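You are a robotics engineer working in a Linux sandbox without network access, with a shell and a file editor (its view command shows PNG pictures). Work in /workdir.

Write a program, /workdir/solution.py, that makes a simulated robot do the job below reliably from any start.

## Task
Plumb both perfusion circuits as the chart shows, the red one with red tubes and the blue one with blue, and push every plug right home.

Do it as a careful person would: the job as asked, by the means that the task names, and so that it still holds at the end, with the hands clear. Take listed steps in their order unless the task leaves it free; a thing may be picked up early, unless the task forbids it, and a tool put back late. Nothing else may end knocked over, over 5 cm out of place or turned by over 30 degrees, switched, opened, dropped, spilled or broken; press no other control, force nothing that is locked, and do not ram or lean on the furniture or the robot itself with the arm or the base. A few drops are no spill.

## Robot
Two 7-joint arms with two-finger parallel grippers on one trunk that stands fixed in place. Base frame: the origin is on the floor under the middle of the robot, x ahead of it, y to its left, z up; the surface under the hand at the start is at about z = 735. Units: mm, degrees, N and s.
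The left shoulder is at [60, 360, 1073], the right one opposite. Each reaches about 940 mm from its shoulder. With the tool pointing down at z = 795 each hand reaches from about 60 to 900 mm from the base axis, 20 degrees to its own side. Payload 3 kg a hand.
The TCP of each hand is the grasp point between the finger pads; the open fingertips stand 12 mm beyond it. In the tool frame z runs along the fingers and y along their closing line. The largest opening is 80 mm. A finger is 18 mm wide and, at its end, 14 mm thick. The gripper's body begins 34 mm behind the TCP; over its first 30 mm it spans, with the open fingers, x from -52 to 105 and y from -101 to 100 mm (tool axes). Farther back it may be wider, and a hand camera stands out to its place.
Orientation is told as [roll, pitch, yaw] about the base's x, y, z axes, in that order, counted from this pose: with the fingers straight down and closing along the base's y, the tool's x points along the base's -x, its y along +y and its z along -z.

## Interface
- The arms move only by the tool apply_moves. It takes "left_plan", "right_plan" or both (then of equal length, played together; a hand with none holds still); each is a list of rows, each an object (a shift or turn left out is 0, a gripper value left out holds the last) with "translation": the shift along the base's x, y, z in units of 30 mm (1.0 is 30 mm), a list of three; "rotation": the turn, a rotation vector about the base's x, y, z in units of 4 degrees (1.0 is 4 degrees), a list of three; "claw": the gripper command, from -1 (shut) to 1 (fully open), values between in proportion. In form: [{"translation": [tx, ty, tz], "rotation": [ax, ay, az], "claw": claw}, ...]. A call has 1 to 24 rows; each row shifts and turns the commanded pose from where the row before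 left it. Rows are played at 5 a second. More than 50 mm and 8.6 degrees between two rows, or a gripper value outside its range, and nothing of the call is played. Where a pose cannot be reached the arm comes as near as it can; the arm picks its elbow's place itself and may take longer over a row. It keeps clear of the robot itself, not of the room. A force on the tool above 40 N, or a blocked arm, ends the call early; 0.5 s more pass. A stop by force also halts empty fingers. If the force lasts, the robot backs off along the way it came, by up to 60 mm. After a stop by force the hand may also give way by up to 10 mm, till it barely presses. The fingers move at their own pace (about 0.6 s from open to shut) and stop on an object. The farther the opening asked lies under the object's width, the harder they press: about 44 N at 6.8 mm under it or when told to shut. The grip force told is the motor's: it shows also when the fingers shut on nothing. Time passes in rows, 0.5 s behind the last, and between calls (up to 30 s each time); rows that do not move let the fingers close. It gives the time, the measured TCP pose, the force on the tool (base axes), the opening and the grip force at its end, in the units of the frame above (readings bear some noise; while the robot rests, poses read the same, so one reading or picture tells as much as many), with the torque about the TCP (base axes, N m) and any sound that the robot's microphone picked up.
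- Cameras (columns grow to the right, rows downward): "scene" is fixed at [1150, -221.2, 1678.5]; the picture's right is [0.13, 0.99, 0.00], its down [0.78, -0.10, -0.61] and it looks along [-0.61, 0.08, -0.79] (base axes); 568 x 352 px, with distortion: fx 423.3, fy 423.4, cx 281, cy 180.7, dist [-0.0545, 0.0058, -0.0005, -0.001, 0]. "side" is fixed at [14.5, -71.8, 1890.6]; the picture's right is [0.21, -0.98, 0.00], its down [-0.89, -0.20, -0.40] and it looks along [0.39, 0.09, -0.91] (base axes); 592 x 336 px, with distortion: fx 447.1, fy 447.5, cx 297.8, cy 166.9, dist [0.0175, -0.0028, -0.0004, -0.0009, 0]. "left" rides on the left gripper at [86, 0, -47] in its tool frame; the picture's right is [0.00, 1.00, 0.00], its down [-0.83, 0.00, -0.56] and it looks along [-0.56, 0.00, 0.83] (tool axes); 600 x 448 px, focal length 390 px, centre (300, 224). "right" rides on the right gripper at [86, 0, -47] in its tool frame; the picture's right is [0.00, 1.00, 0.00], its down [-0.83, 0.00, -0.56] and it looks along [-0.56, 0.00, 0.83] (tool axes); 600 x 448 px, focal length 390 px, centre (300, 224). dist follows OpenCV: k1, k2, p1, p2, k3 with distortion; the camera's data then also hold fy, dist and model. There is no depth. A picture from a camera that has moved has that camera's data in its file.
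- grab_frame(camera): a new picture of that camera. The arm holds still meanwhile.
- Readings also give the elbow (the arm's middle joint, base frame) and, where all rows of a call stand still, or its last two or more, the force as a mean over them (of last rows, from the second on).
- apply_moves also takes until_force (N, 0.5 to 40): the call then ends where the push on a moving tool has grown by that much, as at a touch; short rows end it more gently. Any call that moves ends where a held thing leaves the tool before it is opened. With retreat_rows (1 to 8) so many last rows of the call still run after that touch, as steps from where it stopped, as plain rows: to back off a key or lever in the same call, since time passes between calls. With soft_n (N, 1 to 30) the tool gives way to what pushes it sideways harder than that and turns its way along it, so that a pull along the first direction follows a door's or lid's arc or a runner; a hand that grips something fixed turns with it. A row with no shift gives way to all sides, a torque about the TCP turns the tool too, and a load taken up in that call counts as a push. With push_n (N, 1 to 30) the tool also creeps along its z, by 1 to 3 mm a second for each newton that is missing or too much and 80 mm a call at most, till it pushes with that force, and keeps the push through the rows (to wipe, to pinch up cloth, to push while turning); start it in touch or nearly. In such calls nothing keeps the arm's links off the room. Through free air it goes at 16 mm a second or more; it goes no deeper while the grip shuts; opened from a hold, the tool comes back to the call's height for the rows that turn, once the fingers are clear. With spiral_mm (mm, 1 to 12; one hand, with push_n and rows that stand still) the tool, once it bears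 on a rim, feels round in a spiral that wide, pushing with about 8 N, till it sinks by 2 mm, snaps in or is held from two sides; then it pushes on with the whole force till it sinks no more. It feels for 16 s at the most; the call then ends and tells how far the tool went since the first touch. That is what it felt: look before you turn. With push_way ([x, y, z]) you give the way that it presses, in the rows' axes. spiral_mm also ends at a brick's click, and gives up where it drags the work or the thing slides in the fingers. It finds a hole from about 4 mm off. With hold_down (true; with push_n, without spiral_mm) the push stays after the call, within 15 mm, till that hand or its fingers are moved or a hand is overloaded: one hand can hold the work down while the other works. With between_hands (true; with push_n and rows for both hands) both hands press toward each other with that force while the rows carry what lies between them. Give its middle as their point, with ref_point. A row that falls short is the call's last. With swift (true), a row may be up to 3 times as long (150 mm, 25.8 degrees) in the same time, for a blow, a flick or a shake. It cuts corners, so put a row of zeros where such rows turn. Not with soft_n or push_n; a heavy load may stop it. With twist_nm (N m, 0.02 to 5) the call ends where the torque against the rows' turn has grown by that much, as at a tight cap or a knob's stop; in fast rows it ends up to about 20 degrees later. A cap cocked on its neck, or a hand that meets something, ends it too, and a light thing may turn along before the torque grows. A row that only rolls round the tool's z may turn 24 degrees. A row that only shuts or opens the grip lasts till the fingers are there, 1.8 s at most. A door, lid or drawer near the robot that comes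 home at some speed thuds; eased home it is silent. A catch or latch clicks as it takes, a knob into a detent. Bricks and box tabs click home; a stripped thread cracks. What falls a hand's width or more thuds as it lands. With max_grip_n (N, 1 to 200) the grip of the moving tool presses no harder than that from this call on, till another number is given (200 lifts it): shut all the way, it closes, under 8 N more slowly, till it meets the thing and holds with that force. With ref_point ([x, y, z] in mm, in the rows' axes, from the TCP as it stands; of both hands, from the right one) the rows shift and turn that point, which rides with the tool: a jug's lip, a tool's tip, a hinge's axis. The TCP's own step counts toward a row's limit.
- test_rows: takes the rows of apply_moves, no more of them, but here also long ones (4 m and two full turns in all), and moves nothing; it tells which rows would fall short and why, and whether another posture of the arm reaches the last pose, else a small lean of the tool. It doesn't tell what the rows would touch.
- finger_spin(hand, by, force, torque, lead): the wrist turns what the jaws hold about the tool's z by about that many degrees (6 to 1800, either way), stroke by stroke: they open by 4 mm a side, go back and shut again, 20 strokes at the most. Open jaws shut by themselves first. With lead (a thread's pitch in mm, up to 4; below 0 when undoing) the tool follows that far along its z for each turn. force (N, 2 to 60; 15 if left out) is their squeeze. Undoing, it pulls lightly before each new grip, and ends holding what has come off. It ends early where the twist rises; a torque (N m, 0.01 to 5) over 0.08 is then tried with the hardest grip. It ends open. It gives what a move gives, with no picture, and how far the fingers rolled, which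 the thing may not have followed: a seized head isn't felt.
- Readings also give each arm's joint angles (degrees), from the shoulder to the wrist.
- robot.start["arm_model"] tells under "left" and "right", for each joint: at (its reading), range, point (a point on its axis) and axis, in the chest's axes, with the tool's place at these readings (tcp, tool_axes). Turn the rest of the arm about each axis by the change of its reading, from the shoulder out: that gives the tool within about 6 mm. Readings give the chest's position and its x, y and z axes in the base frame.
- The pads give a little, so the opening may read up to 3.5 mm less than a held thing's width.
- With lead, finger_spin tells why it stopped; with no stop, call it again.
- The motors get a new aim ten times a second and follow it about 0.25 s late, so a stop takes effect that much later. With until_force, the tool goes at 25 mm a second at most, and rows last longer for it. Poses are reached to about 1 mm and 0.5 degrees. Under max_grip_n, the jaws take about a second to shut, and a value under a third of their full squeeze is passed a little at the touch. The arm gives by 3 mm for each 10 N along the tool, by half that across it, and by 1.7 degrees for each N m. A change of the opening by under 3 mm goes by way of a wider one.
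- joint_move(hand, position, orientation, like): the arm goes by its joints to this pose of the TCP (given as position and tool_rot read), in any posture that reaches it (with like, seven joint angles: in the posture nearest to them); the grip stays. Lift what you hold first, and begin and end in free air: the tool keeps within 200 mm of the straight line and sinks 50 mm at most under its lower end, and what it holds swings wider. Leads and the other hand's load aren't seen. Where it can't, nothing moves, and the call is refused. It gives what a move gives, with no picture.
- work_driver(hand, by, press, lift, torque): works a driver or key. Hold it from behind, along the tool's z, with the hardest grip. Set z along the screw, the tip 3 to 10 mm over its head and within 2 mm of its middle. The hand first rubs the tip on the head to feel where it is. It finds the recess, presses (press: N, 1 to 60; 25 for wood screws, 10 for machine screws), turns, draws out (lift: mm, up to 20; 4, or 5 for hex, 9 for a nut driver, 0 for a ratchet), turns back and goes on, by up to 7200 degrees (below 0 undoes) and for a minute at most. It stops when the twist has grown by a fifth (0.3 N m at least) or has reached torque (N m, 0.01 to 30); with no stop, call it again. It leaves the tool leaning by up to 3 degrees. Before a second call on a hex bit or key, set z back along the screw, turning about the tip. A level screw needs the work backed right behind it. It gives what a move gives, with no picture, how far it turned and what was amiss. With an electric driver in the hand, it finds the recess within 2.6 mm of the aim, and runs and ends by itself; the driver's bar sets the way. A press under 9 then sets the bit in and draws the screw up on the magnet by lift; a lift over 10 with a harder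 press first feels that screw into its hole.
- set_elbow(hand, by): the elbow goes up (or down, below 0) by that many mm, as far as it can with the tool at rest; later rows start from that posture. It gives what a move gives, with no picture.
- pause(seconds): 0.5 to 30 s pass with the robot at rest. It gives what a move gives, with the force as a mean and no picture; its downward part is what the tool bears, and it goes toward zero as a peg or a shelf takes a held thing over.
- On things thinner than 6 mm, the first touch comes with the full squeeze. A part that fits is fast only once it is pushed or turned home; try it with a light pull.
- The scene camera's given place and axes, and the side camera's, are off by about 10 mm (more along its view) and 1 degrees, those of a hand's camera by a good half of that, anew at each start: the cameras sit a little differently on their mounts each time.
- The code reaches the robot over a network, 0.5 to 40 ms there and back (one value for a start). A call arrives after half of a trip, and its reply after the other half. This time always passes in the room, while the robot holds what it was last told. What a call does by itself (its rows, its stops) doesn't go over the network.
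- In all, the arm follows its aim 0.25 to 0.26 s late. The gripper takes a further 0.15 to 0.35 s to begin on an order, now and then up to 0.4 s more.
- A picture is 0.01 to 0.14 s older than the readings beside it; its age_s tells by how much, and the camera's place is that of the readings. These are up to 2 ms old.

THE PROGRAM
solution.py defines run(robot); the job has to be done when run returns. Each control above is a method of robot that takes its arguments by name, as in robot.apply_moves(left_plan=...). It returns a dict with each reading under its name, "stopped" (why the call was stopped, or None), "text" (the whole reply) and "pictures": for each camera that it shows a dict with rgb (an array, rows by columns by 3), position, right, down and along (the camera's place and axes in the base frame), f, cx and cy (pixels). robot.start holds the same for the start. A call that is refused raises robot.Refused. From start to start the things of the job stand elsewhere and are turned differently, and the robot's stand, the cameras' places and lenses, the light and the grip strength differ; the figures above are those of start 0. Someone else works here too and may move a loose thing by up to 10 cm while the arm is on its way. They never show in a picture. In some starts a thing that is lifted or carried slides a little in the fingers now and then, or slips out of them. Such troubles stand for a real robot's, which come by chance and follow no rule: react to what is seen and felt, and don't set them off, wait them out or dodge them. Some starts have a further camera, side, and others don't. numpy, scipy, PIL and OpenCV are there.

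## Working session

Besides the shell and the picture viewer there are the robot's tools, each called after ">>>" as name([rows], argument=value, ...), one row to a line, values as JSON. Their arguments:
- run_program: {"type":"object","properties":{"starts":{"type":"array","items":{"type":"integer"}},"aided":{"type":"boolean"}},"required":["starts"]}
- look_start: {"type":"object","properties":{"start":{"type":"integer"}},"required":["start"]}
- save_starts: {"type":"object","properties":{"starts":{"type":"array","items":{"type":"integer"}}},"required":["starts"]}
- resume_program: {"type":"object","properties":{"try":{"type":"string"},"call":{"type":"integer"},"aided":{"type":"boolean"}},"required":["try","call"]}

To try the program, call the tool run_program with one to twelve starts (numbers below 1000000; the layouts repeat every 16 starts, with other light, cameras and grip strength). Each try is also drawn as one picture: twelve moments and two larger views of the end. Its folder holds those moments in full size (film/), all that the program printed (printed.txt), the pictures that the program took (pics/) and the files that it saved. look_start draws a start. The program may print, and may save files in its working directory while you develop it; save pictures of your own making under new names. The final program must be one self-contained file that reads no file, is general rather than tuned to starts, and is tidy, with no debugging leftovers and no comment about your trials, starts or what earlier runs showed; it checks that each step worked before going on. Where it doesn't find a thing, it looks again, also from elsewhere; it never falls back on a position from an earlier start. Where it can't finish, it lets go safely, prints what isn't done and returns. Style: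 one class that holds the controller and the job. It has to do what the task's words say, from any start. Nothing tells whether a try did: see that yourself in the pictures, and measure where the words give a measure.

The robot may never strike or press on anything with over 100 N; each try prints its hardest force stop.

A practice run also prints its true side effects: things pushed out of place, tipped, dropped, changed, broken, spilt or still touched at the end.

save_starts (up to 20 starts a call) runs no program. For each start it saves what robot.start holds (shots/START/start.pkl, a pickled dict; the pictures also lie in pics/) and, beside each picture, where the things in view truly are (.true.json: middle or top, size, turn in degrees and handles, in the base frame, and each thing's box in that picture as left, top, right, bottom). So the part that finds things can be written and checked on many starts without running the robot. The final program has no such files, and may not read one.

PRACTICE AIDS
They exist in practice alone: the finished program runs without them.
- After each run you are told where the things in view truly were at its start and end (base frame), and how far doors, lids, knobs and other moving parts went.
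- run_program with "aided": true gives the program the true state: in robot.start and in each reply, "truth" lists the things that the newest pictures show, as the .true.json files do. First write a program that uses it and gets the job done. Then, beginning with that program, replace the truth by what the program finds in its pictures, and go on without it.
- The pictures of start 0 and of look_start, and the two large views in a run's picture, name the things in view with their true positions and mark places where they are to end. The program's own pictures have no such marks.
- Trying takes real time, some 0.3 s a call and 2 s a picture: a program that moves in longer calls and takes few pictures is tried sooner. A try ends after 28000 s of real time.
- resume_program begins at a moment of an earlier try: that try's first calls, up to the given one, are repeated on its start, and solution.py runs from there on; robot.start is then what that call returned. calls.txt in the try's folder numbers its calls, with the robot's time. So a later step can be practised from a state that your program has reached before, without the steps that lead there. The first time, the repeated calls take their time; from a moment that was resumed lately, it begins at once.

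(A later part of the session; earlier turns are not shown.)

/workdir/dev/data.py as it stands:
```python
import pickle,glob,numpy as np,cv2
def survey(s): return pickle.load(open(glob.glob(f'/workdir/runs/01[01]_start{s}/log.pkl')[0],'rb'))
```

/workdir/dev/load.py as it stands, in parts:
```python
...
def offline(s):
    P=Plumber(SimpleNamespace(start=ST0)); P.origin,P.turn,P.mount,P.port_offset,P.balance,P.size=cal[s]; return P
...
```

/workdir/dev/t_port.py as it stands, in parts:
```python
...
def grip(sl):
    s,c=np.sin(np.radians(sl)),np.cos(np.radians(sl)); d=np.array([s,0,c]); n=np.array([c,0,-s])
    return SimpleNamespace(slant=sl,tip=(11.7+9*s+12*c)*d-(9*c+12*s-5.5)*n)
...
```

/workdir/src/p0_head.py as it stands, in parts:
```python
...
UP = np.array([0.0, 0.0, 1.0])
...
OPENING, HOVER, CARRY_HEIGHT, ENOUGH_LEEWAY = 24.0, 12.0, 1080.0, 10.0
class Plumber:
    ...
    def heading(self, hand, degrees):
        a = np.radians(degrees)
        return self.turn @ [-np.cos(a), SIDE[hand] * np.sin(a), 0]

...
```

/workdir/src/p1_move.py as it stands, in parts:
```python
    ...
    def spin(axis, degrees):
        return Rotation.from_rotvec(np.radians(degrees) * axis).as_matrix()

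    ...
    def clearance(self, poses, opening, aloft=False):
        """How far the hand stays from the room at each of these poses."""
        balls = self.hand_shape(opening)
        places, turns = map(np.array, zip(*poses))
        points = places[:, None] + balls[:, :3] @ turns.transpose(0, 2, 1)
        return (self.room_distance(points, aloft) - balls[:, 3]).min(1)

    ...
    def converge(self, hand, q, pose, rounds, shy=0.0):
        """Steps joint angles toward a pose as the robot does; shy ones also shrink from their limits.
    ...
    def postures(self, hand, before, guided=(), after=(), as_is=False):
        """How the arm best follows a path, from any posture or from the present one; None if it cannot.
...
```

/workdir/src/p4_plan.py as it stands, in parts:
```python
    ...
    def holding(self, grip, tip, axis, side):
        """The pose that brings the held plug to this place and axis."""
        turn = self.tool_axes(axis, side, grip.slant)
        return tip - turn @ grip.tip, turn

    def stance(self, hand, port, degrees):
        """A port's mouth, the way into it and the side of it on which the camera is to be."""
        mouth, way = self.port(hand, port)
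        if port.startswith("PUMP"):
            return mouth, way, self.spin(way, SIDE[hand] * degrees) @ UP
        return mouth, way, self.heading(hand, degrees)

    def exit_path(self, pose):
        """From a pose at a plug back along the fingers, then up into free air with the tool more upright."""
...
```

```bash
cd /workdir && cat src/p4_plan.py src/p5_job.py
```

```text
    # ------------------------------------------------------------------ planning

    def grasps(self, plug, views, colour, slants):
        """The poses in which the fingers can close on a plug's body without touching the room, with their costs.

        The hand may be rolled about the plug, or askew to it so that the fingers turn it as they close.
        """
        top = self.unit(UP - plug.axis * plug.axis[2])
        twists = [(0, 0)] + [(sign * roll, sign * skew) for sign in (1, -1)
                             for roll, skew in ((12, 0), (30, 0), (55, 0), (85, 0), (0, 15), (0, 30))]
        options = []
        for slant, (roll, skew) in product(slants, twists):
            grasp = self.grasp(plug, self.spin(plug.axis, roll) @ top, slant, skew)
            if grasp:
                across = grasp.pose[1][:, 1]
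                beside = np.array([plug.centre + t * grasp.axis + sign * (y + abs(skew) / 5) * across
                                   for t, y, sign in product(range(-15, 4, 3), range(10, 27, 2), (1, -1))])
                clutter = np.median([self.sample(view, view.tint[colour], beside) for view in views], 0).mean()
                grasp.cost += abs(slant - 46) / 5 + abs(roll) / 10 + abs(skew) / 2 + 100 * clutter
                options.append(grasp)
        return options

    def grasp(self, plug, side, slant, skew):
        """The deepest free grasp of a plug with the camera on that side of it, or None."""
        side = self.unit(side - plug.axis * (side @ plug.axis))
        axis = self.spin(side, skew) @ plug.axis
        turn, tip = self.tool_axes(axis, side, slant), plug.centre + TIP_AHEAD * axis
        sin, cos = np.sin(np.radians(slant)), np.cos(np.radians(slant))
        bites = np.arange(9, 3, -0.5)
        places = tip - (NOZZLE + 3.7 + 9 * sin + 12 * cos) * axis + (9 * abs(cos) + 12 * sin - bites)[:, None] * side
        poses, opening = [(place, turn) for place in places], OPENING + abs(skew) / 2.5
        free = np.minimum(self.clearance(poses, opening), self.clearance(poses, 12)) > 0.7
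        if not free.any():
            return None
        return SimpleNamespace(plug=plug, tip=tip, axis=axis, side=side, slant=slant, skew=skew, opening=opening,
                               pose=poses[np.argmax(free)], cost=2 * max(5 - bites[np.argmax(free)], 0))

    @staticmethod
    def grip_at(grasp, pose):
        """Where the plug lies in the tool once the fingers have closed in this pose and centred it."""
        axis = grasp.axis @ pose[1]
        return SimpleNamespace(tip=(grasp.tip - pose[0]) @ pose[1] * [1, 0, 1],
                               slant=np.degrees(np.arctan2(axis[0], axis[2])))

    def holding(self, grip, tip, axis, side):
        """The pose that brings the held plug to this place and axis."""
        turn = self.tool_axes(axis, side, grip.slant)
        return tip - turn @ grip.tip, turn

    def stance(self, hand, port, degrees):
        """A port's mouth, the way into it and the side of it on which the camera is to be."""
        mouth, way = self.port(hand, port)
        if port.startswith("PUMP"):
            return mouth, way, self.spin(way, SIDE[hand] * degrees) @ UP
        return mouth, way, self.heading(hand, degrees)

    def exit_path(self, pose):
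        """From a pose at a plug back along the fingers, then up into free air with the tool more upright."""
        place, turn = pose
        back = place - 55 * turn[:, 2]
        upright = self.spin(np.cross(turn[:, 2], -UP), 35) @ turn
        heights = np.arange(45, 260, 15)
        free = self.clearance([(back + height * UP, upright) for height in heights], OPENING, aloft=True)
        return [(back, turn), (back + 25 * UP, turn),
                (back + heights[np.argmax(free > min(15, free.max() - 5))] * UP, upright)]

    def lifting(self, grasp, pitch):
        """Peels a tube off the table, tipping the plug up so that whatever lies across the tube slides off."""
        place, turn = grasp.pose
        ahead = self.unit(grasp.plug.axis * [1, 1, 0])
        top = CARRY_HEIGHT - place[2]
        return [(place + share * top * UP - back * ahead, self.spin(np.cross(ahead, UP), tip * pitch) @ turn)
                for share, back, tip in ((0.12, 5, 0.1), (0.45, 55, 0.7), (0.8, 120, 1), (1, 130, 1))]

    def lowering(self, hand, port, stance, grip, tail):
        """Brings a tube's first plug down before its port, so that the free end comes to lie on that heading.

        The tube trails behind the hand, which turns to its stance only once the table holds the free end.
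        """
        mouth, way, side = stance
        out = self.heading(hand, tail)
        if port.startswith("PUMP"):
            yaw, stops = 0, ((84, 290, 0, 0), (84, 50, 0, 0), (45, 30, 0, 0), (22, 8, 0, 0))
        else:
            yaw = np.angle(complex(*-out[:2]) / complex(*side[:2]), deg=True)
            stops = ((95, 280, 45, 1), (95, 100, 45, 1), (70, 70, 30, 0.7), (35, 50, 20, 0.3), (0, 30, 0, 0))
        poses = []
        for away, height, tilt, share in stops:
            lean = self.spin(np.cross(UP, out), tilt) @ self.spin(UP, share * yaw)
            poses.append(self.holding(grip, mouth + away * out + height * UP, lean @ way, lean @ side))
        return poses + [self.holding(grip, mouth - HOVER * way, way, side)]

    def arching(self, root, stance, grip, start, rise):
        """Swings a tube's second plug round the seated end to its port, or None if that would pull the tube taut."""
        mouth, way, side = stance
        end = self.holding(grip, mouth - 30 * way, way, side)
        collar = grip.tip - PLUG_LENGTH * np.array([np.sin(np.radians(grip.slant)), 0, np.cos(np.radians(grip.slant))])
        first, last = (place + turn @ collar - root for place, turn in (start, end))
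        flat_first, flat_last = complex(*first[:2]), complex(*last[:2])
        yaw = np.angle(complex(*end[1][:2, 1]) / complex(*start[1][:2, 1]), deg=True)
        pitch = Rotation.from_matrix(self.spin(UP, -yaw) @ end[1] @ start[1].T).as_rotvec(degrees=True)
        poses = []
        for share in np.linspace(0, 1, 13)[1:]:
            left, turned = (1 - share) ** 2, share ** 2 * (3 - 2 * share)
            radius = abs(flat_last) + left * (abs(flat_first) - abs(flat_last))
            flat = radius * np.exp(1j * (np.angle(flat_first) + turned * np.angle(flat_last / flat_first)))
            height = last[2] + left * (first[2] - last[2]) + rise * np.sin(np.pi * share ** 0.7)
            if np.hypot(radius, height) > max(TUBE_LENGTH - 15, np.linalg.norm(first)):
                return None
            turn = self.spin(UP, turned * yaw) @ self.spin(pitch, turned) @ start[1]
            poses.append((root + [flat.real, flat.imag, height] - turn @ collar, turn))
        return poses + [self.holding(grip, mouth - HOVER * way, way, side)]

    def tube_root(self, hand, port):
        """Where the tube leaves the plug that is seated in this port."""
        mouth, way = self.port(hand, port)
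        return mouth - (PLUG_LENGTH - NOZZLE) * way

    def carrying(self, hand, port, anchor, stance, grip, pose, tail, margin=0):
        """A free path for the held plug to its port: from aloft if it is the tube's first, else from its grasp."""
        if anchor is None:
            paths = [self.lowering(hand, port, stance, grip, tail)]
        else:
            paths = (self.arching(self.tube_root(hand, anchor), stance, grip, pose, rise) for rise in (35, 55, 80))
        mouth, way, side = stance
        home = self.holding(grip, mouth + NOZZLE * way, way, side)
        leaving = [home] + self.exit_path(home)
        if self.clearance([home] + self.subdivide(leaving, 10), OPENING).min() < 1 + margin:
            return None
        for path in filter(None, paths):
            steps = self.subdivide(path, 15)
            tips = np.array([place + turn @ grip.tip for place, turn in steps])
            if self.clearance(steps, 12).min() > 3 + margin and self.room_distance(tips).min() > 6 + margin:
                return SimpleNamespace(path=path, leaving=leaving)
        return None

    def plan(self, hand, port, anchor, options):
        """The best of these grasps from which the arm can go on to seat the plug in the port, or None."""
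        best = None
        ways = list(product(enumerate(STANCES[port]), enumerate([None] if anchor else TAILS[port])))
        choices = sorted(((grasp.cost + 1.5 * (i + j), grasp, degrees, tail) for grasp in options
                          for (i, degrees), (j, tail) in ways), key=lambda choice: choice[0])
        for cost, grasp, degrees, tail in choices[:250]:
            if best and best.merit > ENOUGH_LEEWAY - cost - 1:
                break
            approach = self.exit_path(grasp.pose)[::-1] + [grasp.pose]
            stance = self.stance(hand, port, degrees)
            route = self.carrying(hand, port, anchor, stance, self.grip_at(grasp, grasp.pose), grasp.pose, tail)
            if route is None or self.clearance(self.subdivide(approach, 15), grasp.opening).min() < 0.5:
                continue
            pitch = 0
            if anchor is None:
                for pitch in (45, 25, 0):
                    lift = self.lifting(grasp, pitch)
                    q, leeway = self.posture(hand, approach + lift)
                    if self.clearance(self.subdivide([grasp.pose] + lift, 15), 12).min() < 1:
                        leeway = -1
                    if leeway > 2:
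                        leeway = min(leeway, self.posture(hand, route.path + route.leaving)[1])
                        break
                cost += (45 - pitch) / 5
            else:
                q, leeway = self.posture(hand, approach + route.path + route.leaving)
            merit = min(leeway, ENOUGH_LEEWAY) - cost
            if leeway > 2 and (best is None or merit > best.merit):
                best = SimpleNamespace(merit=merit, leeway=leeway, grasp=grasp, stance=stance, degrees=degrees,
                                       tail=tail, approach=approach, pitch=pitch, q=q)
        return best

    # ------------------------------------------------------------------ looking about

    def look(self, camera):
        time.sleep(0.3)
        return self.view(camera, self.act("grab_frame", camera=camera)["pictures"][camera])

    def look_from(self, hand, outlooks, count=None):
        """Pictures from the first few of these outlooks (place on the rig, distance, heading, tilt) in reach."""
        self.make_room(hand)
        views = []
        for uvz, distance, heading, tilt in outlooks:
            turn = self.tool_axes(-UP, self.heading(hand, heading), tilt - CAMERA_TILT)
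            pose = self.place(hand, uvz) - turn @ (distance * CAMERA_ALONG + CAMERA_AT), turn
            if len(views) != count and self.clearance([pose], 80, aloft=True)[0] > 0 and self.go(hand, pose):
                views.append(self.look(hand))
        return views

    def make_room(self, hand):
        for other in SIDE.keys() - {hand}:
            self.park(other)

    def park(self, hand):
        rest = np.array([330, self.origin[1] + 400 * SIDE[hand], 1130]), TOOL_DOWN
        if np.linalg.norm(self.pose(hand)[0] - rest[0]) > 30 and not self.go(hand, rest):
            raise RuntimeError(f"the {hand} arm cannot make room")

    def survey(self):
        """Finds the rig and measures its ports and the hand cameras."""
        for hand, side in SIDE.items():
            place, turn = self.pose(hand)
            self.follow(hand, [(place + 90 * UP, turn)])
            self.go(hand, (np.array([400.0, 340 * side - 40, 1130]), self.spin(np.eye(3)[0], -20 * side) @ TOOL_DOWN))
        overview = [self.look(camera) for camera in ("scene", *SIDE)]
        self.match_rig(overview)
        views = []
        for outlooks in RIG_OUTLOOKS:
            for hand in SIDE:
                views += self.look_from(hand, outlooks)
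            if self.calibrate(views):
                return
            self.match_rig(overview + views)
        raise RuntimeError("the rig's ports were not found")

    def free_plugs(self, hand, views):
        """The plugs of this hand's colour in the pictures that are not seated."""
        seats = [mouth - BODY_HALF * way for mouth, way in (self.port(*key) for key in self.seated)]
        return [plug for plug in self.find_plugs(views, COLOUR[hand])
                if all(np.linalg.norm(plug.centre - seat) > 15 for seat in seats)]

    def tube_fit(self, hand, views, anchor, plug):
        """How much of a tube between the plug in that port and this plug shows in the pictures, from 0 to 1."""
        root, way = self.tube_root(hand, anchor), self.port(hand, anchor)[1]
        collar = plug.tip - PLUG_LENGTH * plug.axis
        if np.linalg.norm(collar - root) > TUBE_LENGTH + 8:
            return 0.0
        t = np.linspace(0, 1, 36)[:, None]
        basis = [1, 5, 10, 10, 5, 1] * t ** np.arange(6) * (1 - t) ** np.arange(5, -1, -1)
        gaps = [cv2.distanceTransform((view.tint[COLOUR[hand]] < 0.35).astype(np.uint8), cv2.DIST_L2, 3)
                for view in views]
        leads = np.array([root, root - 44 * way, collar - 44 * plug.axis, collar])

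        def trace(x):
            ends = np.tile(leads, (len(x), 1, 1))
            curves = basis @ np.concatenate([ends[:, :2], x.reshape(-1, 2, 3), ends[:, 2:]], 1)
            seen = np.array([self.in_frame(view, curves) for view in views])
            misses = np.array([self.sample(view, gap, curves) for view, gap in zip(views, gaps)])
            return curves, seen, misses

        def score(x):
            curves, seen, misses = trace(x)
            length = np.linalg.norm(np.diff(curves, axis=1), axis=2).sum(1)
            return -np.where(seen, np.sqrt(np.minimum(misses, 30) + 1), 1.5).mean((0, 2)) - abs(length - TUBE_LENGTH) / 80

        start = (np.array([[2, 1], [1, 2]]) @ leads[1:3] / 3).ravel()
        tries = np.array([self.climb(score, start, [spread] * 6, 14) for spread in (15, 30, 50, 70)])
        _, seen, misses = trace(tries[np.argmax(score(tries))][None])
        return float(((seen & (misses < 2.5)).sum(0) >= np.maximum(seen.sum(0) * 0.6, 1)).mean())

    def find_tail(self, hand, anchor):
        """The free plug of the tube that is seated in that port, in a list, and the pictures that show it."""
        expected = self.tube_root(hand, anchor) + self.heading(hand, TAILS[anchor][1]) * (190 if "PUMP" in anchor else 140)
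        u, v, _ = self.local(hand, expected)
        views = self.look_from(hand, [((u, v, 25), 290, heading, tilt) for heading, tilt in
                                      ((90, 28), (-60, 22), (170, 15), (20, 25), (130, 30))], 3)
        plugs = self.free_plugs(hand, views)
        fits = [self.tube_fit(hand, views, anchor, plug) for plug in plugs]
        return [plugs[np.argmax(fits)]] if plugs and max(fits) > 0.75 else [], views

    def find_loose(self, hand):
        """The plugs of tubes that lie loose, and the pictures that show them."""
        views = self.look_from(hand, TABLE_OUTLOOKS)
        anchors = [port for link in LINKS for port in link if sum((hand, end) in self.seated for end in link) == 1
                   and (hand, port) in self.seated]
        return [plug for plug in self.free_plugs(hand, views) if plug.fit > 0.5
                and all(self.tube_fit(hand, views, anchor, plug) < 0.75 for anchor in anchors)], views

    # ------------------------------------------------------------------ the job

    def move(self, hand, poses, **options):
        if not self.follow(hand, poses, **options):
            raise RuntimeError("the hand did not get where it was sent")

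    def lag(self, hand):
        return self.aim[hand][0] - self.pose(hand)[0]

    def pick(self, hand, plan, views):
        """Takes the plug after a close look at it; gives the grasp as it was made and the grip."""
        grasp = plan.grasp
        self.set_claw(hand, grasp.opening)
        self.travel(hand, plan.approach[0], plan.q)
        self.move(hand, plan.approach[1:-1])
        plug = self.fit_plug(views + [self.look(hand)], COLOUR[hand], grasp.plug.centre, grasp.plug.axis)
        if plug is None or plug.last_fit < 0.45 or np.linalg.norm(plug.tip - grasp.plug.tip) > 7:
            raise RuntimeError("the plug is not where it was seen")
        grasp = self.grasp(plug, grasp.side, grasp.slant, grasp.skew) or grasp
        place, turn = grasp.pose[0] + self.lag(hand), grasp.pose[1]
        self.move(hand, [(place - 22 * turn[:, 2], turn)])
        self.follow(hand, [(place, turn)], step=6, until_force=8)
        if np.linalg.norm(self.pose(hand)[0] - grasp.pose[0]) > 4.5:
            raise RuntimeError("something is in the fingers' way")
        if not 10 < self.set_claw(hand, 0) < 13.5:
            raise RuntimeError("the fingers did not close on one plug")
        grasp.pose = self.pose(hand)
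        self.look(hand)
        return grasp, self.grip_at(grasp, grasp.pose)

    def insert(self, hand, stance, grip):
        """Feels the held plug into its port and pushes it home."""
        mouth, way, side = stance
        self.look(hand)
        for offset in (0, 4, -4):
            place, turn = self.holding(grip, mouth - 2.5 * way + offset * side, way, side)
            self.follow(hand, [(place + self.lag(hand), turn)], step=6, until_force=8)
            snaps = self.heard.count("snap")
            self.act("apply_moves", **{hand + "_plan": [{}] * 3}, push_n=14, push_way=way.tolist(), spiral_mm=4)
            place, turn = self.aim[hand] = self.pose(hand)
            if self.heard.count("snap") > snaps:
                return
            self.move(hand, [(place - HOVER * way, turn)])
        raise RuntimeError("the plug did not go in")

    def let_go(self, hand):
        self.set_claw(hand, OPENING)
        self.move(hand, self.exit_path(self.pose(hand)), step=15)

    def seat(self, hand, port, anchor):
        """Seats in this port the free end of the tube in the anchor port, or with no anchor a loose tube's plug."""
        plugs, views = self.find_tail(hand, anchor) if anchor else self.find_loose(hand)
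        options = [grasp for plug in plugs for grasp in self.grasps(plug, views, COLOUR[hand], SLANTS)]
        plan = self.plan(hand, port, anchor, options)
        if plan is None:
            raise RuntimeError("no plug can be brought there")
        grasp, grip = self.pick(hand, plan, views)
        route = self.carrying(hand, port, anchor, plan.stance, grip, grasp.pose, plan.tail, -2.5)
        if route is None:
            raise RuntimeError("there is no free way to the port")
        if anchor is None:
            self.move(hand, self.lifting(grasp, plan.pitch), step=15)
            q, leeway = self.posture(hand, route.path + route.leaving)
            if leeway <= 0:
                raise RuntimeError("the port is out of reach")
            self.travel(hand, route.path[0], q)
        self.move(hand, route.path, step=18)
        self.insert(hand, plan.stance, grip)
        self.seated.add((hand, port))
        self.let_go(hand)

    def steps(self):
        """The ports in the order of their turn, each with its hand and the port at the other end of its tube."""
        for link in LINKS:
            ends = (link, link[::-1])
            if link[0] == "PUMP OUT":
                yield from ((hand, *end) for end in ends for hand in SIDE)
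            else:
                yield from ((hand, *end) for hand in SIDE for end in ends)

    def plumb(self):
        self.survey()
        self.work()

    def work(self):
        for hand, port, other in self.steps():
            for _ in range(2):
                if (hand, port) in self.seated or (port not in TAILS and (hand, other) not in self.seated):
                    break
                try:
                    self.seat(hand, port, other if (hand, other) in self.seated else None)
                except RuntimeError as setback:
                    print(f"{COLOUR[hand]} {port}: {setback}")
                    self.let_go(hand)
        for hand in SIDE:
            self.park(hand)


def run(robot):
    Plumber(robot).plumb()
```

```bash
cd /workdir && cat dev/wrap.py dev/load.py dev/t_port.py dev/t_port2.py dev/exp1.py
```

```text
import pickle, os, sys, traceback
np.set_printoptions(precision=1, suppress=True, linewidth=220)
RESUME = None
class Dev(Plumber):
    def __init__(s, robot):
        s.f = open('dev.txt', 'w'); s.n = 0; s.pics = []; s.stack = []; s.extra = {}
        if RESUME:
            st = pickle.load(open(RESUME, 'rb')); s.__dict__.update(st); s.robot = robot; s.reading = robot.start
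        else: Plumber.__init__(s, robot)
    def note(s, *a): print('[%d t%.0f]' % (s.n, s.reading['time']), *a, file=s.f, flush=True)
    def act(s, name, **kw):
        r = Plumber.act(s, name, **kw); s.n += 1
        if name == 'grab_frame':
            d = dict(r['pictures'][kw['camera']]); d.update(cam=kw['camera'], n=s.n, tag='/'.join(s.stack), truth=r.get('truth'), state={k: v for k, v in s.reading.items() if k not in ('pictures', 'truth', 'arm_model')}, seated=set(s.seated), **s.extra)
            os.makedirs('log', exist_ok=True); pickle.dump(d, open('log/%04d.pkl' % s.n, 'wb')); s.truth = r.get('truth')
        else:
            ex = [l for l in r['text'].split('\n') if not l.startswith(('left_', 'right_', 'chest', 'time', 'stops so', 'truth')) and 'joints allow' not in l]
            if ex: s.note('   ', name, ex)
            if name == 'joint_move':
                e = np.abs(s.angles(kw['hand']) - kw['like']).max()
                if e > 12: s.note('    posture differs', s.angles(kw['hand']), np.array(kw['like']))
        return r
    def seat(s, hand, port, anchor):
        pickle.dump({k: v for k, v in s.__dict__.items() if k not in ('robot', 'f', 'reading', 'pics')}, open('state%04d.pkl' % s.n, 'wb'))
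        s.note('=== seat', hand, port, anchor, 'cpu %.0f' % time.process_time()); s.extra = dict(step=(hand, port, anchor))
        try: return Plumber.seat(s, hand, port, anchor)
        except RuntimeError as e: s.note('!!! setback', e); raise
    def calibrate(s, views):
        r = Plumber.calibrate(s, views); s.note('cal', r, len(views), s.origin, s.size); return r
    def find_plugs(s, views, colour):
        r = Plumber.find_plugs(s, views, colour); h = 'left' if colour == 'red' else 'right'
        s.note('  plugs', len(views), ' '.join('%s%.2f' % (s.local(h, p.tip).round().astype(int), p.fit) for p in r)); return r
    def tube_fit(s, hand, views, anchor, plug):
        r = Plumber.tube_fit(s, hand, views, anchor, plug)
        if r: s.note('  tube', anchor, s.local(hand, plug.tip), plug.axis.round(2).tolist(), '%.2f' % r)
        return r
    def plan(s, hand, port, anchor, options, *a):
        t = time.process_time(); b = Plumber.plan(s, hand, port, anchor, options, *a)
        s.note('  plan', len(options), '%.1fs' % (time.process_time() - t), b and (s.local(hand, b.grasp.plug.tip), 'slant', b.grasp.slant, 'skew', b.grasp.skew, 'cost %.1f' % b.grasp.cost, 'pitch', b.pitch, 'stance', b.degrees, 'tail', b.tail, 'lee %.0f' % b.leeway, b.q.round())); return b
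    def pick(s, hand, plan, views):
        g, grip = Plumber.pick(s, hand, plan, views); s.extra['grip'] = grip
        s.note('  picked', s.local(hand, g.tip), 'fit %.2f %.2f' % (g.plug.fit, g.plug.last_fit), 'w', s.reading[hand + '_grip_width'], 'F', s.reading[hand + '_force'], grip.tip, '%.1f' % grip.slant, s.true_tip(hand, grip)); return g, grip
    def true_tip(s, hand, grip):
        T = [np.array(t['centre']) for t in (getattr(s, 'truth', None) or []) if t['name'] == COLOUR[hand] + ' plug']
        if not T: return ''
        p, R = s.pose(hand); a = np.radians(grip.slant); d = np.array([np.sin(a), 0, np.cos(a)]); n = np.array([np.cos(a), 0, -np.sin(a)])
        e = (min(T, key=lambda c: np.linalg.norm(c - p)) - p) @ R + 15 * d - grip.tip
        return 'true(along,side) %.1f %.1f' % (e @ d, e @ n)
    def insert(s, hand, stance, grip):
        try: return Plumber.insert(s, hand, stance, grip)
        finally:
            p, R = s.pose(hand); e = p + R @ grip.tip - stance[0]
            s.note('  insert depth %.1f side %.1f lat %.1f' % (e @ stance[1], e @ stance[2], e @ R[:, 1]), 'w', s.reading[hand + '_grip_width'], s.angles(hand).round())
    def follow(s, hand, poses, **kw):
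        r = Plumber.follow(s, hand, poses, **kw)
        if not r: s.note('    short', s.pose(hand)[0] - poses[-1][0], s.angles(hand).round(), s.reading[hand + '_force'])
        return r
def tagged(name):
    f = getattr(Dev, name)
    def g(s, *a, **k):
        s.stack.append(name)
        try: return f(s, *a, **k)
        finally: s.stack.pop()
    setattr(Dev, name, g)
for name in ('survey', 'find_tail', 'find_loose', 'pick', 'insert', 'inspect'):
    if hasattr(Dev, name): tagged(name)
def run(robot):
    d = Dev(robot)
    try: d.work() if RESUME else d.plumb()
    except Exception: traceback.print_exc(file=d.f); traceback.print_exc()
    d.note('END', len(d.seated), 'cpu %.0f' % time.process_time()); print('seated', len(d.seated), 'calls', d.n)
import sys,time,glob,pickle; sys.path.insert(0,'/workdir/dev')
from data import *
SRC=''.join(open(f).read() for f in sorted(glob.glob('/workdir/src/p*.py')))
exec(SRC)
np.set_printoptions(precision=1,suppress=True,linewidth=200)
cal=pickle.load(open('/workdir/dev/cal.pkl','rb'))
ST0=pickle.load(open('/workdir/shots/0/start.pkl','rb'))
def offline(s):
    P=Plumber(SimpleNamespace(start=ST0)); P.origin,P.turn,P.mount,P.port_offset,P.balance,P.size=cal[s]; return P
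def true_plugs(truth,colour):
    out=[]; tubes=[t for t in truth if t['name']==colour+' tube']
    for t in truth:
        if t['name']!=colour+' plug': continue
        c=np.array(t['centre']); tilt=np.radians(t['tilt']); a=np.radians(t['yaw']+90); hor=np.array([np.cos(a),np.sin(a),0])
        cs=np.concatenate([x['corners'] for x in tubes]); e=cs[np.argmin(np.abs(np.linalg.norm(cs-c,axis=1)-21)+np.abs(np.cross(cs-c,hor)[:,2]))]
        if hor@(c-e)<0: hor=-hor
        d=hor*np.sin(tilt)-UP*np.cos(tilt); out.append(SimpleNamespace(tip=c+15*d,axis=d,centre=c-4*d,fit=1))
    return out
exec(open('/workdir/dev/load.py').read())
def grip(sl):
    s,c=np.sin(np.radians(sl)),np.cos(np.radians(sl)); d=np.array([s,0,c]); n=np.array([c,0,-s])
    return SimpleNamespace(slant=sl,tip=(11.7+9*s+12*c)*d-(9*c+12*s-5.5)*n)
if __name__=='__main__':
  azs=range(-90,181,30)
  print(list(azs))
  for rig in((476,-150),(476,-50),(526,50),(526,-100),(626,-50)):
    for h in SIDE:
        P=offline(16); P.origin=np.array([*rig,735.])
        for port in('CHIP IN','CHIP OUT','WASTE','TRAP IN','TRAP OUT'):
            line=''
            for sl in(45,55):
                o=[]
                for az in azs:
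                    m,w,n=P.stance(h,port,az); home=P.holding(grip(sl),m+8*w,w,n); ex=P.exit_path(home)
                    c=P.clearance([home],OPENING)[0]
                    l=P.posture(h,[P.holding(grip(sl),m-30*w,w,n),home]+ex)[1]
                    o.append('%3d%s'%(l,'x' if c<1 else ' '))
                line+=' | '+''.join(o)
            print(rig,h[0],'%-9s'%port,line,flush=True)
exec(open('/workdir/dev/t_port.py').read().split("if __name__")[0])
for rig in((476,-150),(476,-50),(526,50),(526,-150),(576,0),(626,-100)):
    for h in SIDE:
        P=offline(16); P.origin=np.array([*rig,735.]); line=''
        for port,seated in(('TRAP OUT',['TRAP IN']),('CHIP OUT',['CHIP IN'])):
            P.seated={(h,p) for p in seated}; line+=' | '+port
            for tail in TAILS[port]:
                line+=' :'
                for az in STANCES[port][:3]:
                    r=P.carrying(h,port,None,P.stance(h,port,az),grip(45),None,tail)
                    if r is None: line+='  x'; continue
                    a=P.postures(h,r.path[:1],r.path[1:],r.leaving)
                    line+='%3d'%(a.leeway if a else -1)
        print(rig,h[0],line,flush=True)
def run(robot):
    s=Dev(robot); s.survey(); hand='left'; port='TRAP OUT'
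    plugs,views=s.find_loose(hand)
    options=[g for p in plugs for g in s.grasps(p,views,'red',(45,50))]
    plan=s.plan(hand,'PUMP OUT',None,options,0)
    grasp,grip=s.pick(hand,plan,views); s.move(hand,s.lifting(grasp))
    mouth,way=s.port(hand,port)
    def pose(away,height,tail,tilt,stance):
        out=s.heading(hand,tail); lean=s.spin(np.cross(UP,out),tilt)
        return s.holding(grip,mouth+away*out+height*UP,lean@way,lean@s.heading(hand,stance))
    def report(tag):
        s.look('scene'); p,R=s.pose(hand); tip=p+R@grip.tip
        T=[t for t in s.truth if t['name']=='red plug']; tubes=[t for t in s.truth if t['name']=='red tube']
        tube=max(tubes,key=lambda t:t['top_z']); e=max(np.array(tube['corners']),key=lambda c:np.linalg.norm(c-tip)); d=(e-tip)
        s.note(tag,'az %.0f r %.0f z %.0f'%(np.degrees(np.arctan2(d[1],-d[0])),np.hypot(*d[:2]),e[2]-735),'top',tube['top_z']-735,s.angles(hand).round())
    path=[pose(95,280,68,45,-112),pose(95,200,68,0,-112),pose(95,200,68,0,-70),pose(95,200,68,0,-30)]
    q,l=s.posture(hand,path); s.note(l); s.travel(hand,path[0],q); report('pitch45')
    for p,t in zip(path[1:],('vert','yaw-70','yaw-30')): s.follow(hand,[p]); report(t)
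    s.act('pause',seconds=5); report('wait')
    for tilt in(10,20,30): s.follow(hand,[pose(95,200,68,tilt,-30)]); report('tilt %d'%tilt)
    s.act('pause',seconds=5); report('wait')
    s.follow(hand,[pose(95,200,68,20,-70),pose(95,200,68,45,-112)]); report('back')
    for a in((95,100,68,45,-112),(70,70,68,30,-85),(35,50,68,20,-50),(0,30,68,0,-25)):
        s.follow(hand,[pose(*a)],step=18); report(str(a))
    s.act('pause',seconds=5); report('wait')
```

View /workdir/start0/pics/000_scene.png

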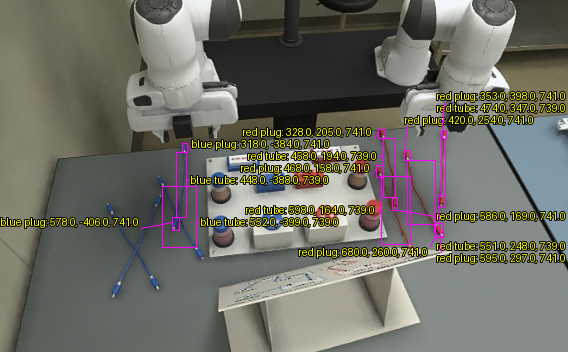

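```bash
cd /workdir && ls runs runs/012* | head -60; cat dev/t_port3.py; cat dev/rigs.json | head -c 1500; ls v | tail -20
```

```text
runs:
002_start0
003_start0
004_start0
005_start0
006_start0
007_start0
008_start0
009_start0
010_start16
010_start17
010_start18
010_start19
010_start20
010_start21
010_start22
010_start23
011_start24
011_start25
011_start26
011_start27
011_start28
011_start29
011_start30
011_start31
012_start32
012_start33
012_start35

runs/012_start32:
calls.txt
dev.txt
film
film.png
log
pics
printed.txt
solution.py

runs/012_start33:
calls.txt
dev.txt
film
film.png
log
pics
printed.txt
solution.py

runs/012_start35:
calls.txt
dev.txt
film
film.png
log
pics
printed.txt
solution.py
exec(open('/workdir/dev/t_port.py').read().split("if __name__")[0])
for rig,h,port,az,seated in(((476,-150),'left','TRAP OUT',-25,'TRAP IN'),((526,-100),'left','TRAP OUT',-25,'TRAP IN'),((476,-150),'right','CHIP OUT',-33,'CHIP IN'),((526,-100),'right','CHIP OUT',-33,'CHIP IN')):
    P=offline(16); P.origin=np.array([*rig,735.]); P.seated={(h,seated)}
    r=P.carrying(h,port,None,P.stance(h,port,az),grip(45),None,TAILS[port]); path=r.path+r.leaving
    print(rig,h,port,P.posture(h,path)[1])
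    for pose in path:
        seeds=[0,0,0,120,0,60,-45]+P.rng.normal(size=(200,7))*[45,25,45,15,35,25,90]
        q,l=P.converge(h,np.clip(seeds,*P.model[h]['range'].T),pose,50,shy=1); l[np.abs(q[:,4])>145]=-1; i=l.argmax(); J=P.chain(h,q[i:i+1])[2]
        print('   ',pose[0].round(),q[i].round(),l[i].round(),P.arm_clearance(J).round(),J[0,3].round())
{"0": [507.713107342214, -105.85521328639288, 0.00011595740033748578], "1": [624.6635565868371, -55.5047759591279, 0.00014151323540221623], "2": [503.52571480189755, -58.675365955728665, 0.00016045539977485105], "3": [529.4309386608365, 48.6378504769999, 0.00018693575387350667], "4": [560.7939848584954, -42.98017849413241, -8.825589417916688e-05], "5": [505.63168106481066, -57.509136383002854, 0.0003785119336535476], "6": [500.99667484600053, -143.9909376602538, 0.00011034146757680881], "7": [535.5523576012632, -73.98938204183287, -0.00016012124404555915], "8": [571.9131834557975, -47.395041041733535, 0.00014146724838261574], "9": [626.7977148376722, -92.46128865807734, 0.00014528861324555154], "10": [578.9064359533023, -6.608341003271793, 0.000755909419299112], "11": [477.5363784221844, -164.29292453521583, 5.104007631967183e-05], "12": [628.7334783866021, -38.60642246038108, 0.0002529160451870397], "13": [578.3715905255808, -68.88672533657171, 0.0001490891287976906], "14": [518.4089493055051, -35.62522877693507, 0.00046850864572126516], "15": [526.6052006390606, -145.77452993406658, 0.0003676522770137577]}a.png
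b.png
left0.png
left1.png
m.png
right0.png
right1.png
s0.png
scenes0.png
scenes1.png
sd0.png
side0.png
side1.png
```

```bash
cd /workdir && ls runs/012_start32/pics | head -40; cat dev/mont.py; cat dev/data.py
```

```text
000_left.json
000_left.png
000_right.json
000_right.png
000_scene.json
000_scene.png
000_side.json
000_side.png
006_scene.json
006_scene.png
007_left.json
007_left.png
008_right.json
008_right.png
012_left.json
012_left.png
014_left.json
014_left.png
017_left.json
017_left.png
019_left.json
019_left.png
023_right.json
023_right.png
025_right.json
025_right.png
028_right.json
028_right.png
031_right.json
031_right.png
035_left.json
035_left.png
037_left.json
037_left.png
040_left.json
040_left.png
045_left.json
045_left.png
050_left.json
050_left.png
import sys,pickle,numpy as np,cv2
# mont.py run idx... : montage of logged pictures
log=pickle.load(open(sys.argv[1]+'/log.pkl','rb'))
idx=[int(a) for a in sys.argv[2:]] or range(len(log))
idx=list(idx)[:12]
n=len(idx); c=min(3,n); r=(n+c-1)//c
m=np.zeros((448*r,600*c,3),np.uint8)
for j,i in enumerate(idx):
    im=log[i]['rgb'].copy(); cv2.putText(im,f"{i} {log[i]['cam']} {log[i]['tag']}",(4,14),0,0.5,(255,255,0),1)
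    m[(j//c)*448:(j//c)*448+im.shape[0],(j%c)*600:(j%c)*600+im.shape[1]]=im
cv2.imwrite('/workdir/v/m.png',m[...,::-1]); print(len(log))
import pickle,glob,numpy as np,cv2
def survey(s): return pickle.load(open(glob.glob(f'/workdir/runs/01[01]_start{s}/log.pkl')[0],'rb'))
```

View /workdir/runs/012_start32/film.png

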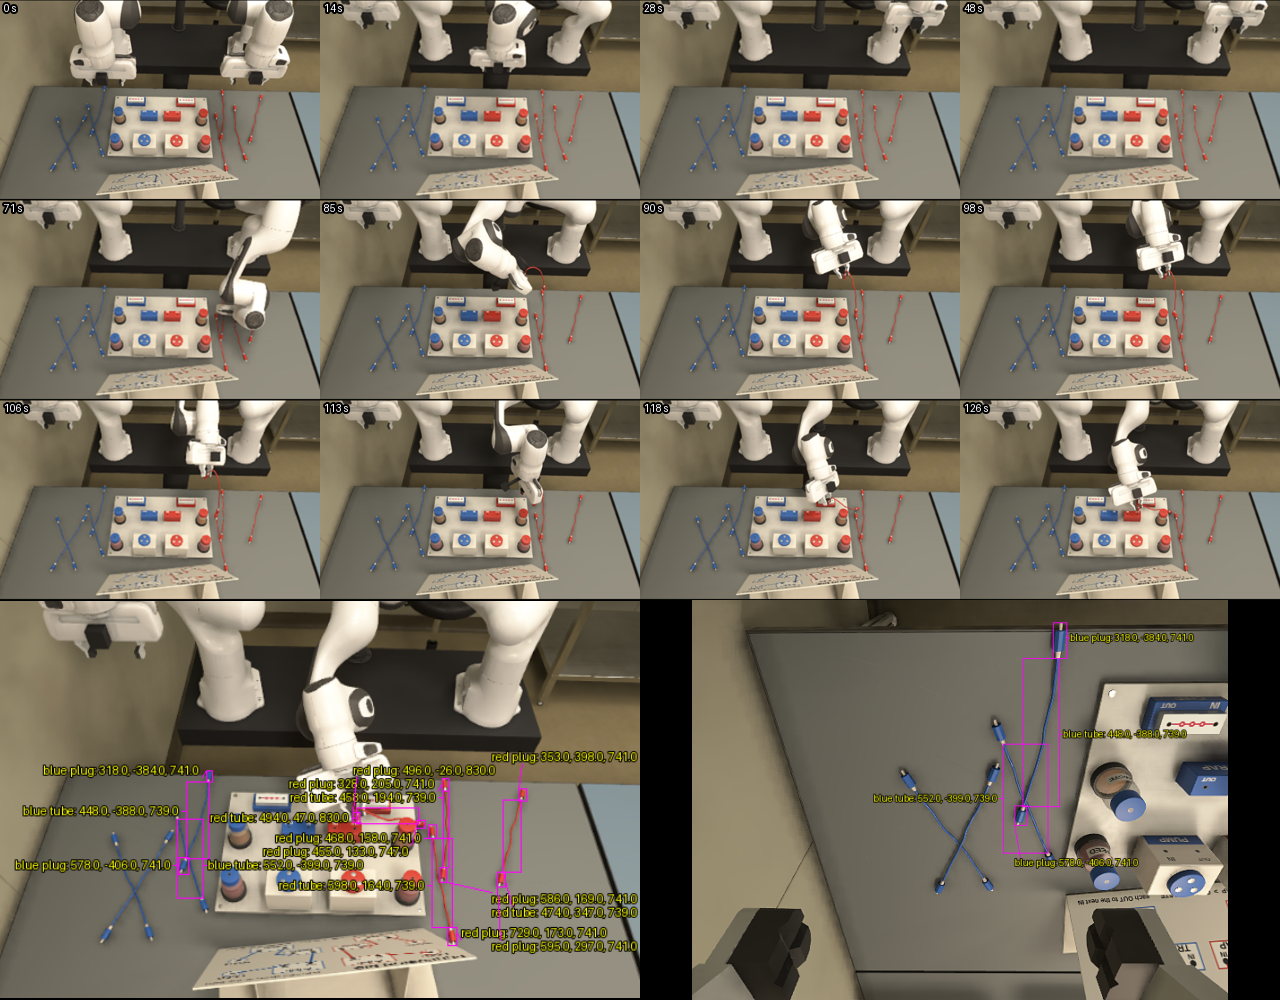

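```bash
cd /workdir && cat > dev/t_port4.py <<'EOF'
exec(open('/workdir/dev/t_port.py').read().split("if __name__")[0])
def low(P,hand,stance,grip,tail,share,tilt0):
    mouth,way,side=stance; out=P.heading(hand,tail)
    yaw=np.angle(complex(*-out[:2])/complex(*side[:2]),deg=True)*share
    poses=[]
    for away,height,tilt,sh in ((95,280,45,1),(95,100,45,1),(70,70,30,0.7),(35,50,20,0.3),(0,30,0,0)):
        s2=P.spin(UP,sh*yaw)@side
        lean=P.spin(np.cross(UP,-s2),tilt*tilt0/45)
        poses.append(P.holding(grip,mouth+away*out+height*UP,lean@way,lean@s2))
    return poses+[P.holding(grip,mouth-HOVER*way,way,side)]
for rig,h in(((477,-164),'right'),((501,-144),'right'),((503,-58),'right'),((529,48),'left')):
    P=offline(16); P.origin=np.array([*rig,735.]); P.seated={(h,'CHIP IN')}
    print(rig,h)
    for az in (-22,-33,-45,-55,-65,60,70):
        st=P.stance(h,'CHIP OUT',az); m,w,n=st; g=grip(45); home=P.holding(g,m+8*w,w,n); ex=P.exit_path(home)
        line='%4d c%.0f '%(az,P.clearance([home],OPENING)[0])
        f=lambda a:'%3d'%(a.leeway if a else -1)
        line+=f(P.postures(h,[home]))+f(P.postures(h,[home,ex[0]]))+f(P.postures(h,[home]+ex))+' |'
        for share,t0 in((1,45),(.5,45),(0,45),(0,20),(0,0)):
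            p=low(P,h,st,g,100,share,t0)
            line+=f(P.postures(h,p+[home,ex[0]]))+f(P.postures(h,p[:1],p[1:],[home,ex[0]]))+' :'
        print(line,flush=True)
EOF
python3 dev/t_port4.py
```

```text
(477, -164) right
 -22 c4   8  5 -1 |  2  3 :  2  1 :  2  0 : -1 -1 : -1 -1 :
 -33 c2  15 11  1 |  0  2 :  2  3 :  2  1 : -1 -1 : -1 -1 :
 -45 c-4  16 12 -1 |  2  1 :  1  1 :  1  1 : -1  0 : -1 -1 :
 -55 c-8  12  6  2 |  5  4 :  4  4 :  3  4 :  1  1 : -1 -1 :
 -65 c-7  12  9  5 |  6  6 :  6  5 :  5  5 :  3  2 :  0 -1 :
  60 c5  15 16 -1 |  1  0 :  0  2 :  0  0 :  0  1 :  0  1 :
  70 c4  16  4 -1 |  0  1 :  2  2 :  4  4 :  4  4 :  4  4 :
(501, -144) right
 -22 c4  12  9  4 |  6  7 :  6  5 :  6  5 :  2  2 : -1 -1 :
 -33 c2  18 16 -1 |  4  7 :  7  7 :  6  5 :  3  2 : -1  1 :
 -45 c-4  18  7  2 |  7  6 :  7  6 :  7  6 :  3  4 : -1 -1 :
 -55 c-8  14  9  5 | 10  9 :  9  9 :  8  8 :  6  5 :  1  0 :
 -65 c-7  16 14 11 | 11 11 : 10 10 : 10 10 :  8  6 :  5  4 :
  60 c5  19 18 -1 |  1  2 :  4  4 :  4  4 :  3  5 :  3  4 :
  70 c4  12  7  4 |  1  2 :  6  6 :  5  6 :  7  7 :  7  7 :
(503, -58) right
 -22 c4  21 20  1 |  9 10 :  9  9 :  9 10 :  5  4 : -1 -1 :
 -33 c2  17  9  7 | 11 11 : 11 11 : 10 11 :  6  6 :  1  0 :
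 -45 c-4  16 14 11 | 14 14 : 11 13 : 11 12 :  8  8 :  3  3 :
 -55 c-8  18 18 16 | 11 15 : 13 14 : 12 13 :  8 10 :  8  7 :
 -65 c-7  23 23 18 | 10 15 : 14 15 : 13 14 : 11 12 : 11 11 :
  60 c5  16  5 -1 | -1  1 :  5  5 :  5  5 :  4  5 :  2  2 :
  70 c4  17  7  3 |  5  3 :  7  7 :  6  7 :  6  7 :  3  6 :
(529, 48) left
 -22 c4  24 21  8 | 13 14 : 14 13 : 13 14 : 10  9 :  3  3 :
 -33 c2  18 14 11 | 14 15 : 15 15 : 15 15 : 11 11 :  6  3 :
 -45 c-4  19 18 16 | 18 18 : 16 17 : 15 16 : 13 13 :  8  8 :
 -55 c-8  22 20 18 | 16 18 : 17 17 : 17 17 : 14 15 : 12 11 :
 -65 c-7  27 22 19 | 16 19 : 17 17 : 17 18 : 16 17 : 16 15 :
  60 c5  18 15  5 |  4  3 : 12  8 : 14 15 : 11  9 :  7  7 :
  70 c4  18 21  8 | 10  8 : 14 10 : 12 14 : 12 11 : 10 10 :
```

```bash
cd /workdir && cat > dev/t_port5.py <<'EOF'
exec(open('/workdir/dev/t_port4.py').read().split("for rig,h")[0])
print(offline(16).model['right'])
for rig,h,az in(((477,-164),'right',-33),((477,-164),'right',65)):
    P=offline(16); P.origin=np.array([*rig,735.]); P.seated={(h,'CHIP IN')}
    st=P.stance(h,'CHIP OUT',az); m,w,n=st; g=grip(45); home=P.holding(g,m+8*w,w,n); ex=P.exit_path(home)
    p=low(P,h,st,g,100,1 if az<0 else 0,45)
    for pose in p+[home]+ex:
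        seeds=[0,0,0,120,0,60,-45]+P.rng.normal(size=(300,7))*[55,35,55,15,55,25,90]
        q,l=P.converge(h,np.clip(seeds,*P.model[h]['range'].T),pose,50,shy=1)
        s=''
        for mask in(q[:,4]>40,q[:,4]<-40,abs(q[:,4])<=40):
            i=np.where(mask,l,-5).argmax(); s+=' | %s %3.0f'%(q[i].round().astype(int),l[i] if mask[i] else -5)
        print(pose[0].round(),s)
EOF
python3 dev/t_port5.py
```

```text
{'at': array([  1. ,  -5.7,   3.3, 128.2,   0.4,  57.5,   4. ]), 'range': array([[-164.,  164.],
       [ -99.,   99.],
       [-164.,  164.],
       [   6.,  174.],
       [-164.,  164.],
       [ -33.,  179.],
       [-209.,  119.]]), 'point': array([[  60. , -360. ,    0. ],
       [  60. , -360. ,    0. ],
       [  28.8, -360.5,  314.5],
       [ 110.6, -354.5,  322.6],
       [ 477.8, -328.2,  185.6],
       [ 477.8, -328.2,  185.6],
       [ 565.6, -322.1,   78.6]]), 'axis': array([[ 0. ,  0. ,  1. ],
       [-0. ,  1. ,  0. ],
       [-0.1, -0. ,  1. ],
       [-0.1,  1. , -0. ],
       [ 0.8,  0.1, -0.5],
       [-0.1,  1. ,  0. ],
       [ 0. ,  0. , -1. ]]), 'slides': array([0., 0., 0., 0., 0., 0., 0.]), 'tcp': array([ 565.6, -322.1,  -21.4]), 'tool_axes': array([[-1.,  0.,  0.],
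       [ 0.,  1.,  0.],
       [ 0.,  0., -1.]])}
[ 379. -416. 1083.]  | [-75 -70  50 151  46  90  27]  23 | [  84  -99  -50  147  -63  124 -209]  -1 | [-67 -63  46 152  40  84  33]  22
[ 379. -416.  903.]  | [-79 -76  81 162  77  79  19]  12 | [-141   33  120  166  -45   41  101]   8 | [-54 -29  53 167  39  38  43]   7
[ 375. -384.  875.]  | [119  71 -88 168  82  57  20]   6 | [-101  -30   94  147 -143  -28 -150]   5 | [-52 -29  71 173  39  20  45]   1
[ 367. -345.  855.]  | [ 88  18 -56 155 137 -15 -58]  18 | [ -82  -31   89  155 -137  -15 -162]  18 | [  -2   99 -164  174  -28  179 -182]  -1
[ 353. -305.  834.]  | [-56 -55 126 160 140   0 -29]  14 | [ -61  -44   99  161 -139    0 -142]  13 | [-62 -41 123 174  31 -21  71]  -1
[ 353. -305.  816.]  | [-56 -59 129 160 139   3 -24]  14 | [ -66  -44  105  160 -139    3 -140]  14 | [-72 -44 133 174  32 -26  72]  -1
[ 353. -305.  796.]  | [-56 -64 133 158 139   6 -19]  16 | [ 109   45  -69  158 -139    6 -138]  16 | [-73 -50 133 174  21 -28  84]  -1
[ 320. -284.  835.]  | [-52 -48 129 161 139  -7 -24]  13 | [ 129   50  -81  161 -139   -7 -133]  13 | [-122  -99  151  174   31  179  109]  -1
[ 320. -284.  860.]  | [-49 -43 122 162 142 -11 -33]  12 | [ 134   52  -88  162 -140  -11 -136]  12 | [-156  -99  -92  174  -37   82  -63]  -1
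[ 320. -284.  940.]  | [ 24 -11  15 156 148 -32 -81]   1 | [ -46  -36   60  156 -148  -32 -160]   1 | [-164   57 -161  174   -2   38   61]  -1
[ 382. -393. 1083.]  | [ 110   70 -131  151   45   90 -113]  23 | [-120   71  130  151  -46   91  -27]  23 | [ 51 -63 -46 152 -40  84 -34]  22
[ 382. -393.  903.]  | [ -73  -70   80  163   74   74 -120]  11 | [ 62 -70 -80 163 -74  74 -21]  11 | [ 38 -29 -54 167 -40  38 -43]   7
[ 375. -375.  875.]  | [ 104   66  -98  167   89   78 -130]   7 | [ 55 -74 -92 167 -81  60 -27]   7 | [ 45 -29 -70 172 -36  21 -54]   2
[ 367. -344.  855.]  | [ -90   46   91  154  121  -27 -195]   6 | [ 113  -17 -137  150 -142  -21   53]  12 | [164 -99  80 174  23 179  73]  -1
[ 357. -319.  834.]  | [-101   67   84  160  106  -22 -197]  11 | [ -89   45   48  153 -137  -15   26]  18 | [  69  -46 -101  174   11   -2 -110]  -1
[ 357. -319.  816.]  | [ -99   65   81  161  102  -19 -195]  13 | [ -88   48   44  153 -135  -13   20]  20 | [  77  -47 -118  174  -18   -6  -92]  -1
[ 357. -319.  796.]  | [ -90   41   75  164   93    5 -179]  10 | [ -87   52   40  153 -127  -10    8]  21 | [  85  -49 -131  173  -36   -9  -81]   1
[ 340. -354.  835.]  | [ 101   10 -115  171   90   53 -161]   3 | [  89  -41 -136  152 -141  -21   26]  12 | [ 15  99 164 174   2 179 119]  -1
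[ 340. -354.  860.]  | [ 102   27 -114  173   90   68 -155]   1 | [  86  -37 -131  153 -142  -24   31]   9 | [  45  -49 -104  174  -35   16  -82]  -1
[ 340. -354.  940.]  | [ 118   72 -118  173   77   86 -123]   1 | [ 40 -76 -75 174 -62  60 -34]  -1 | [ 17 -48 -38 174 -13  37 -66]  -1
```

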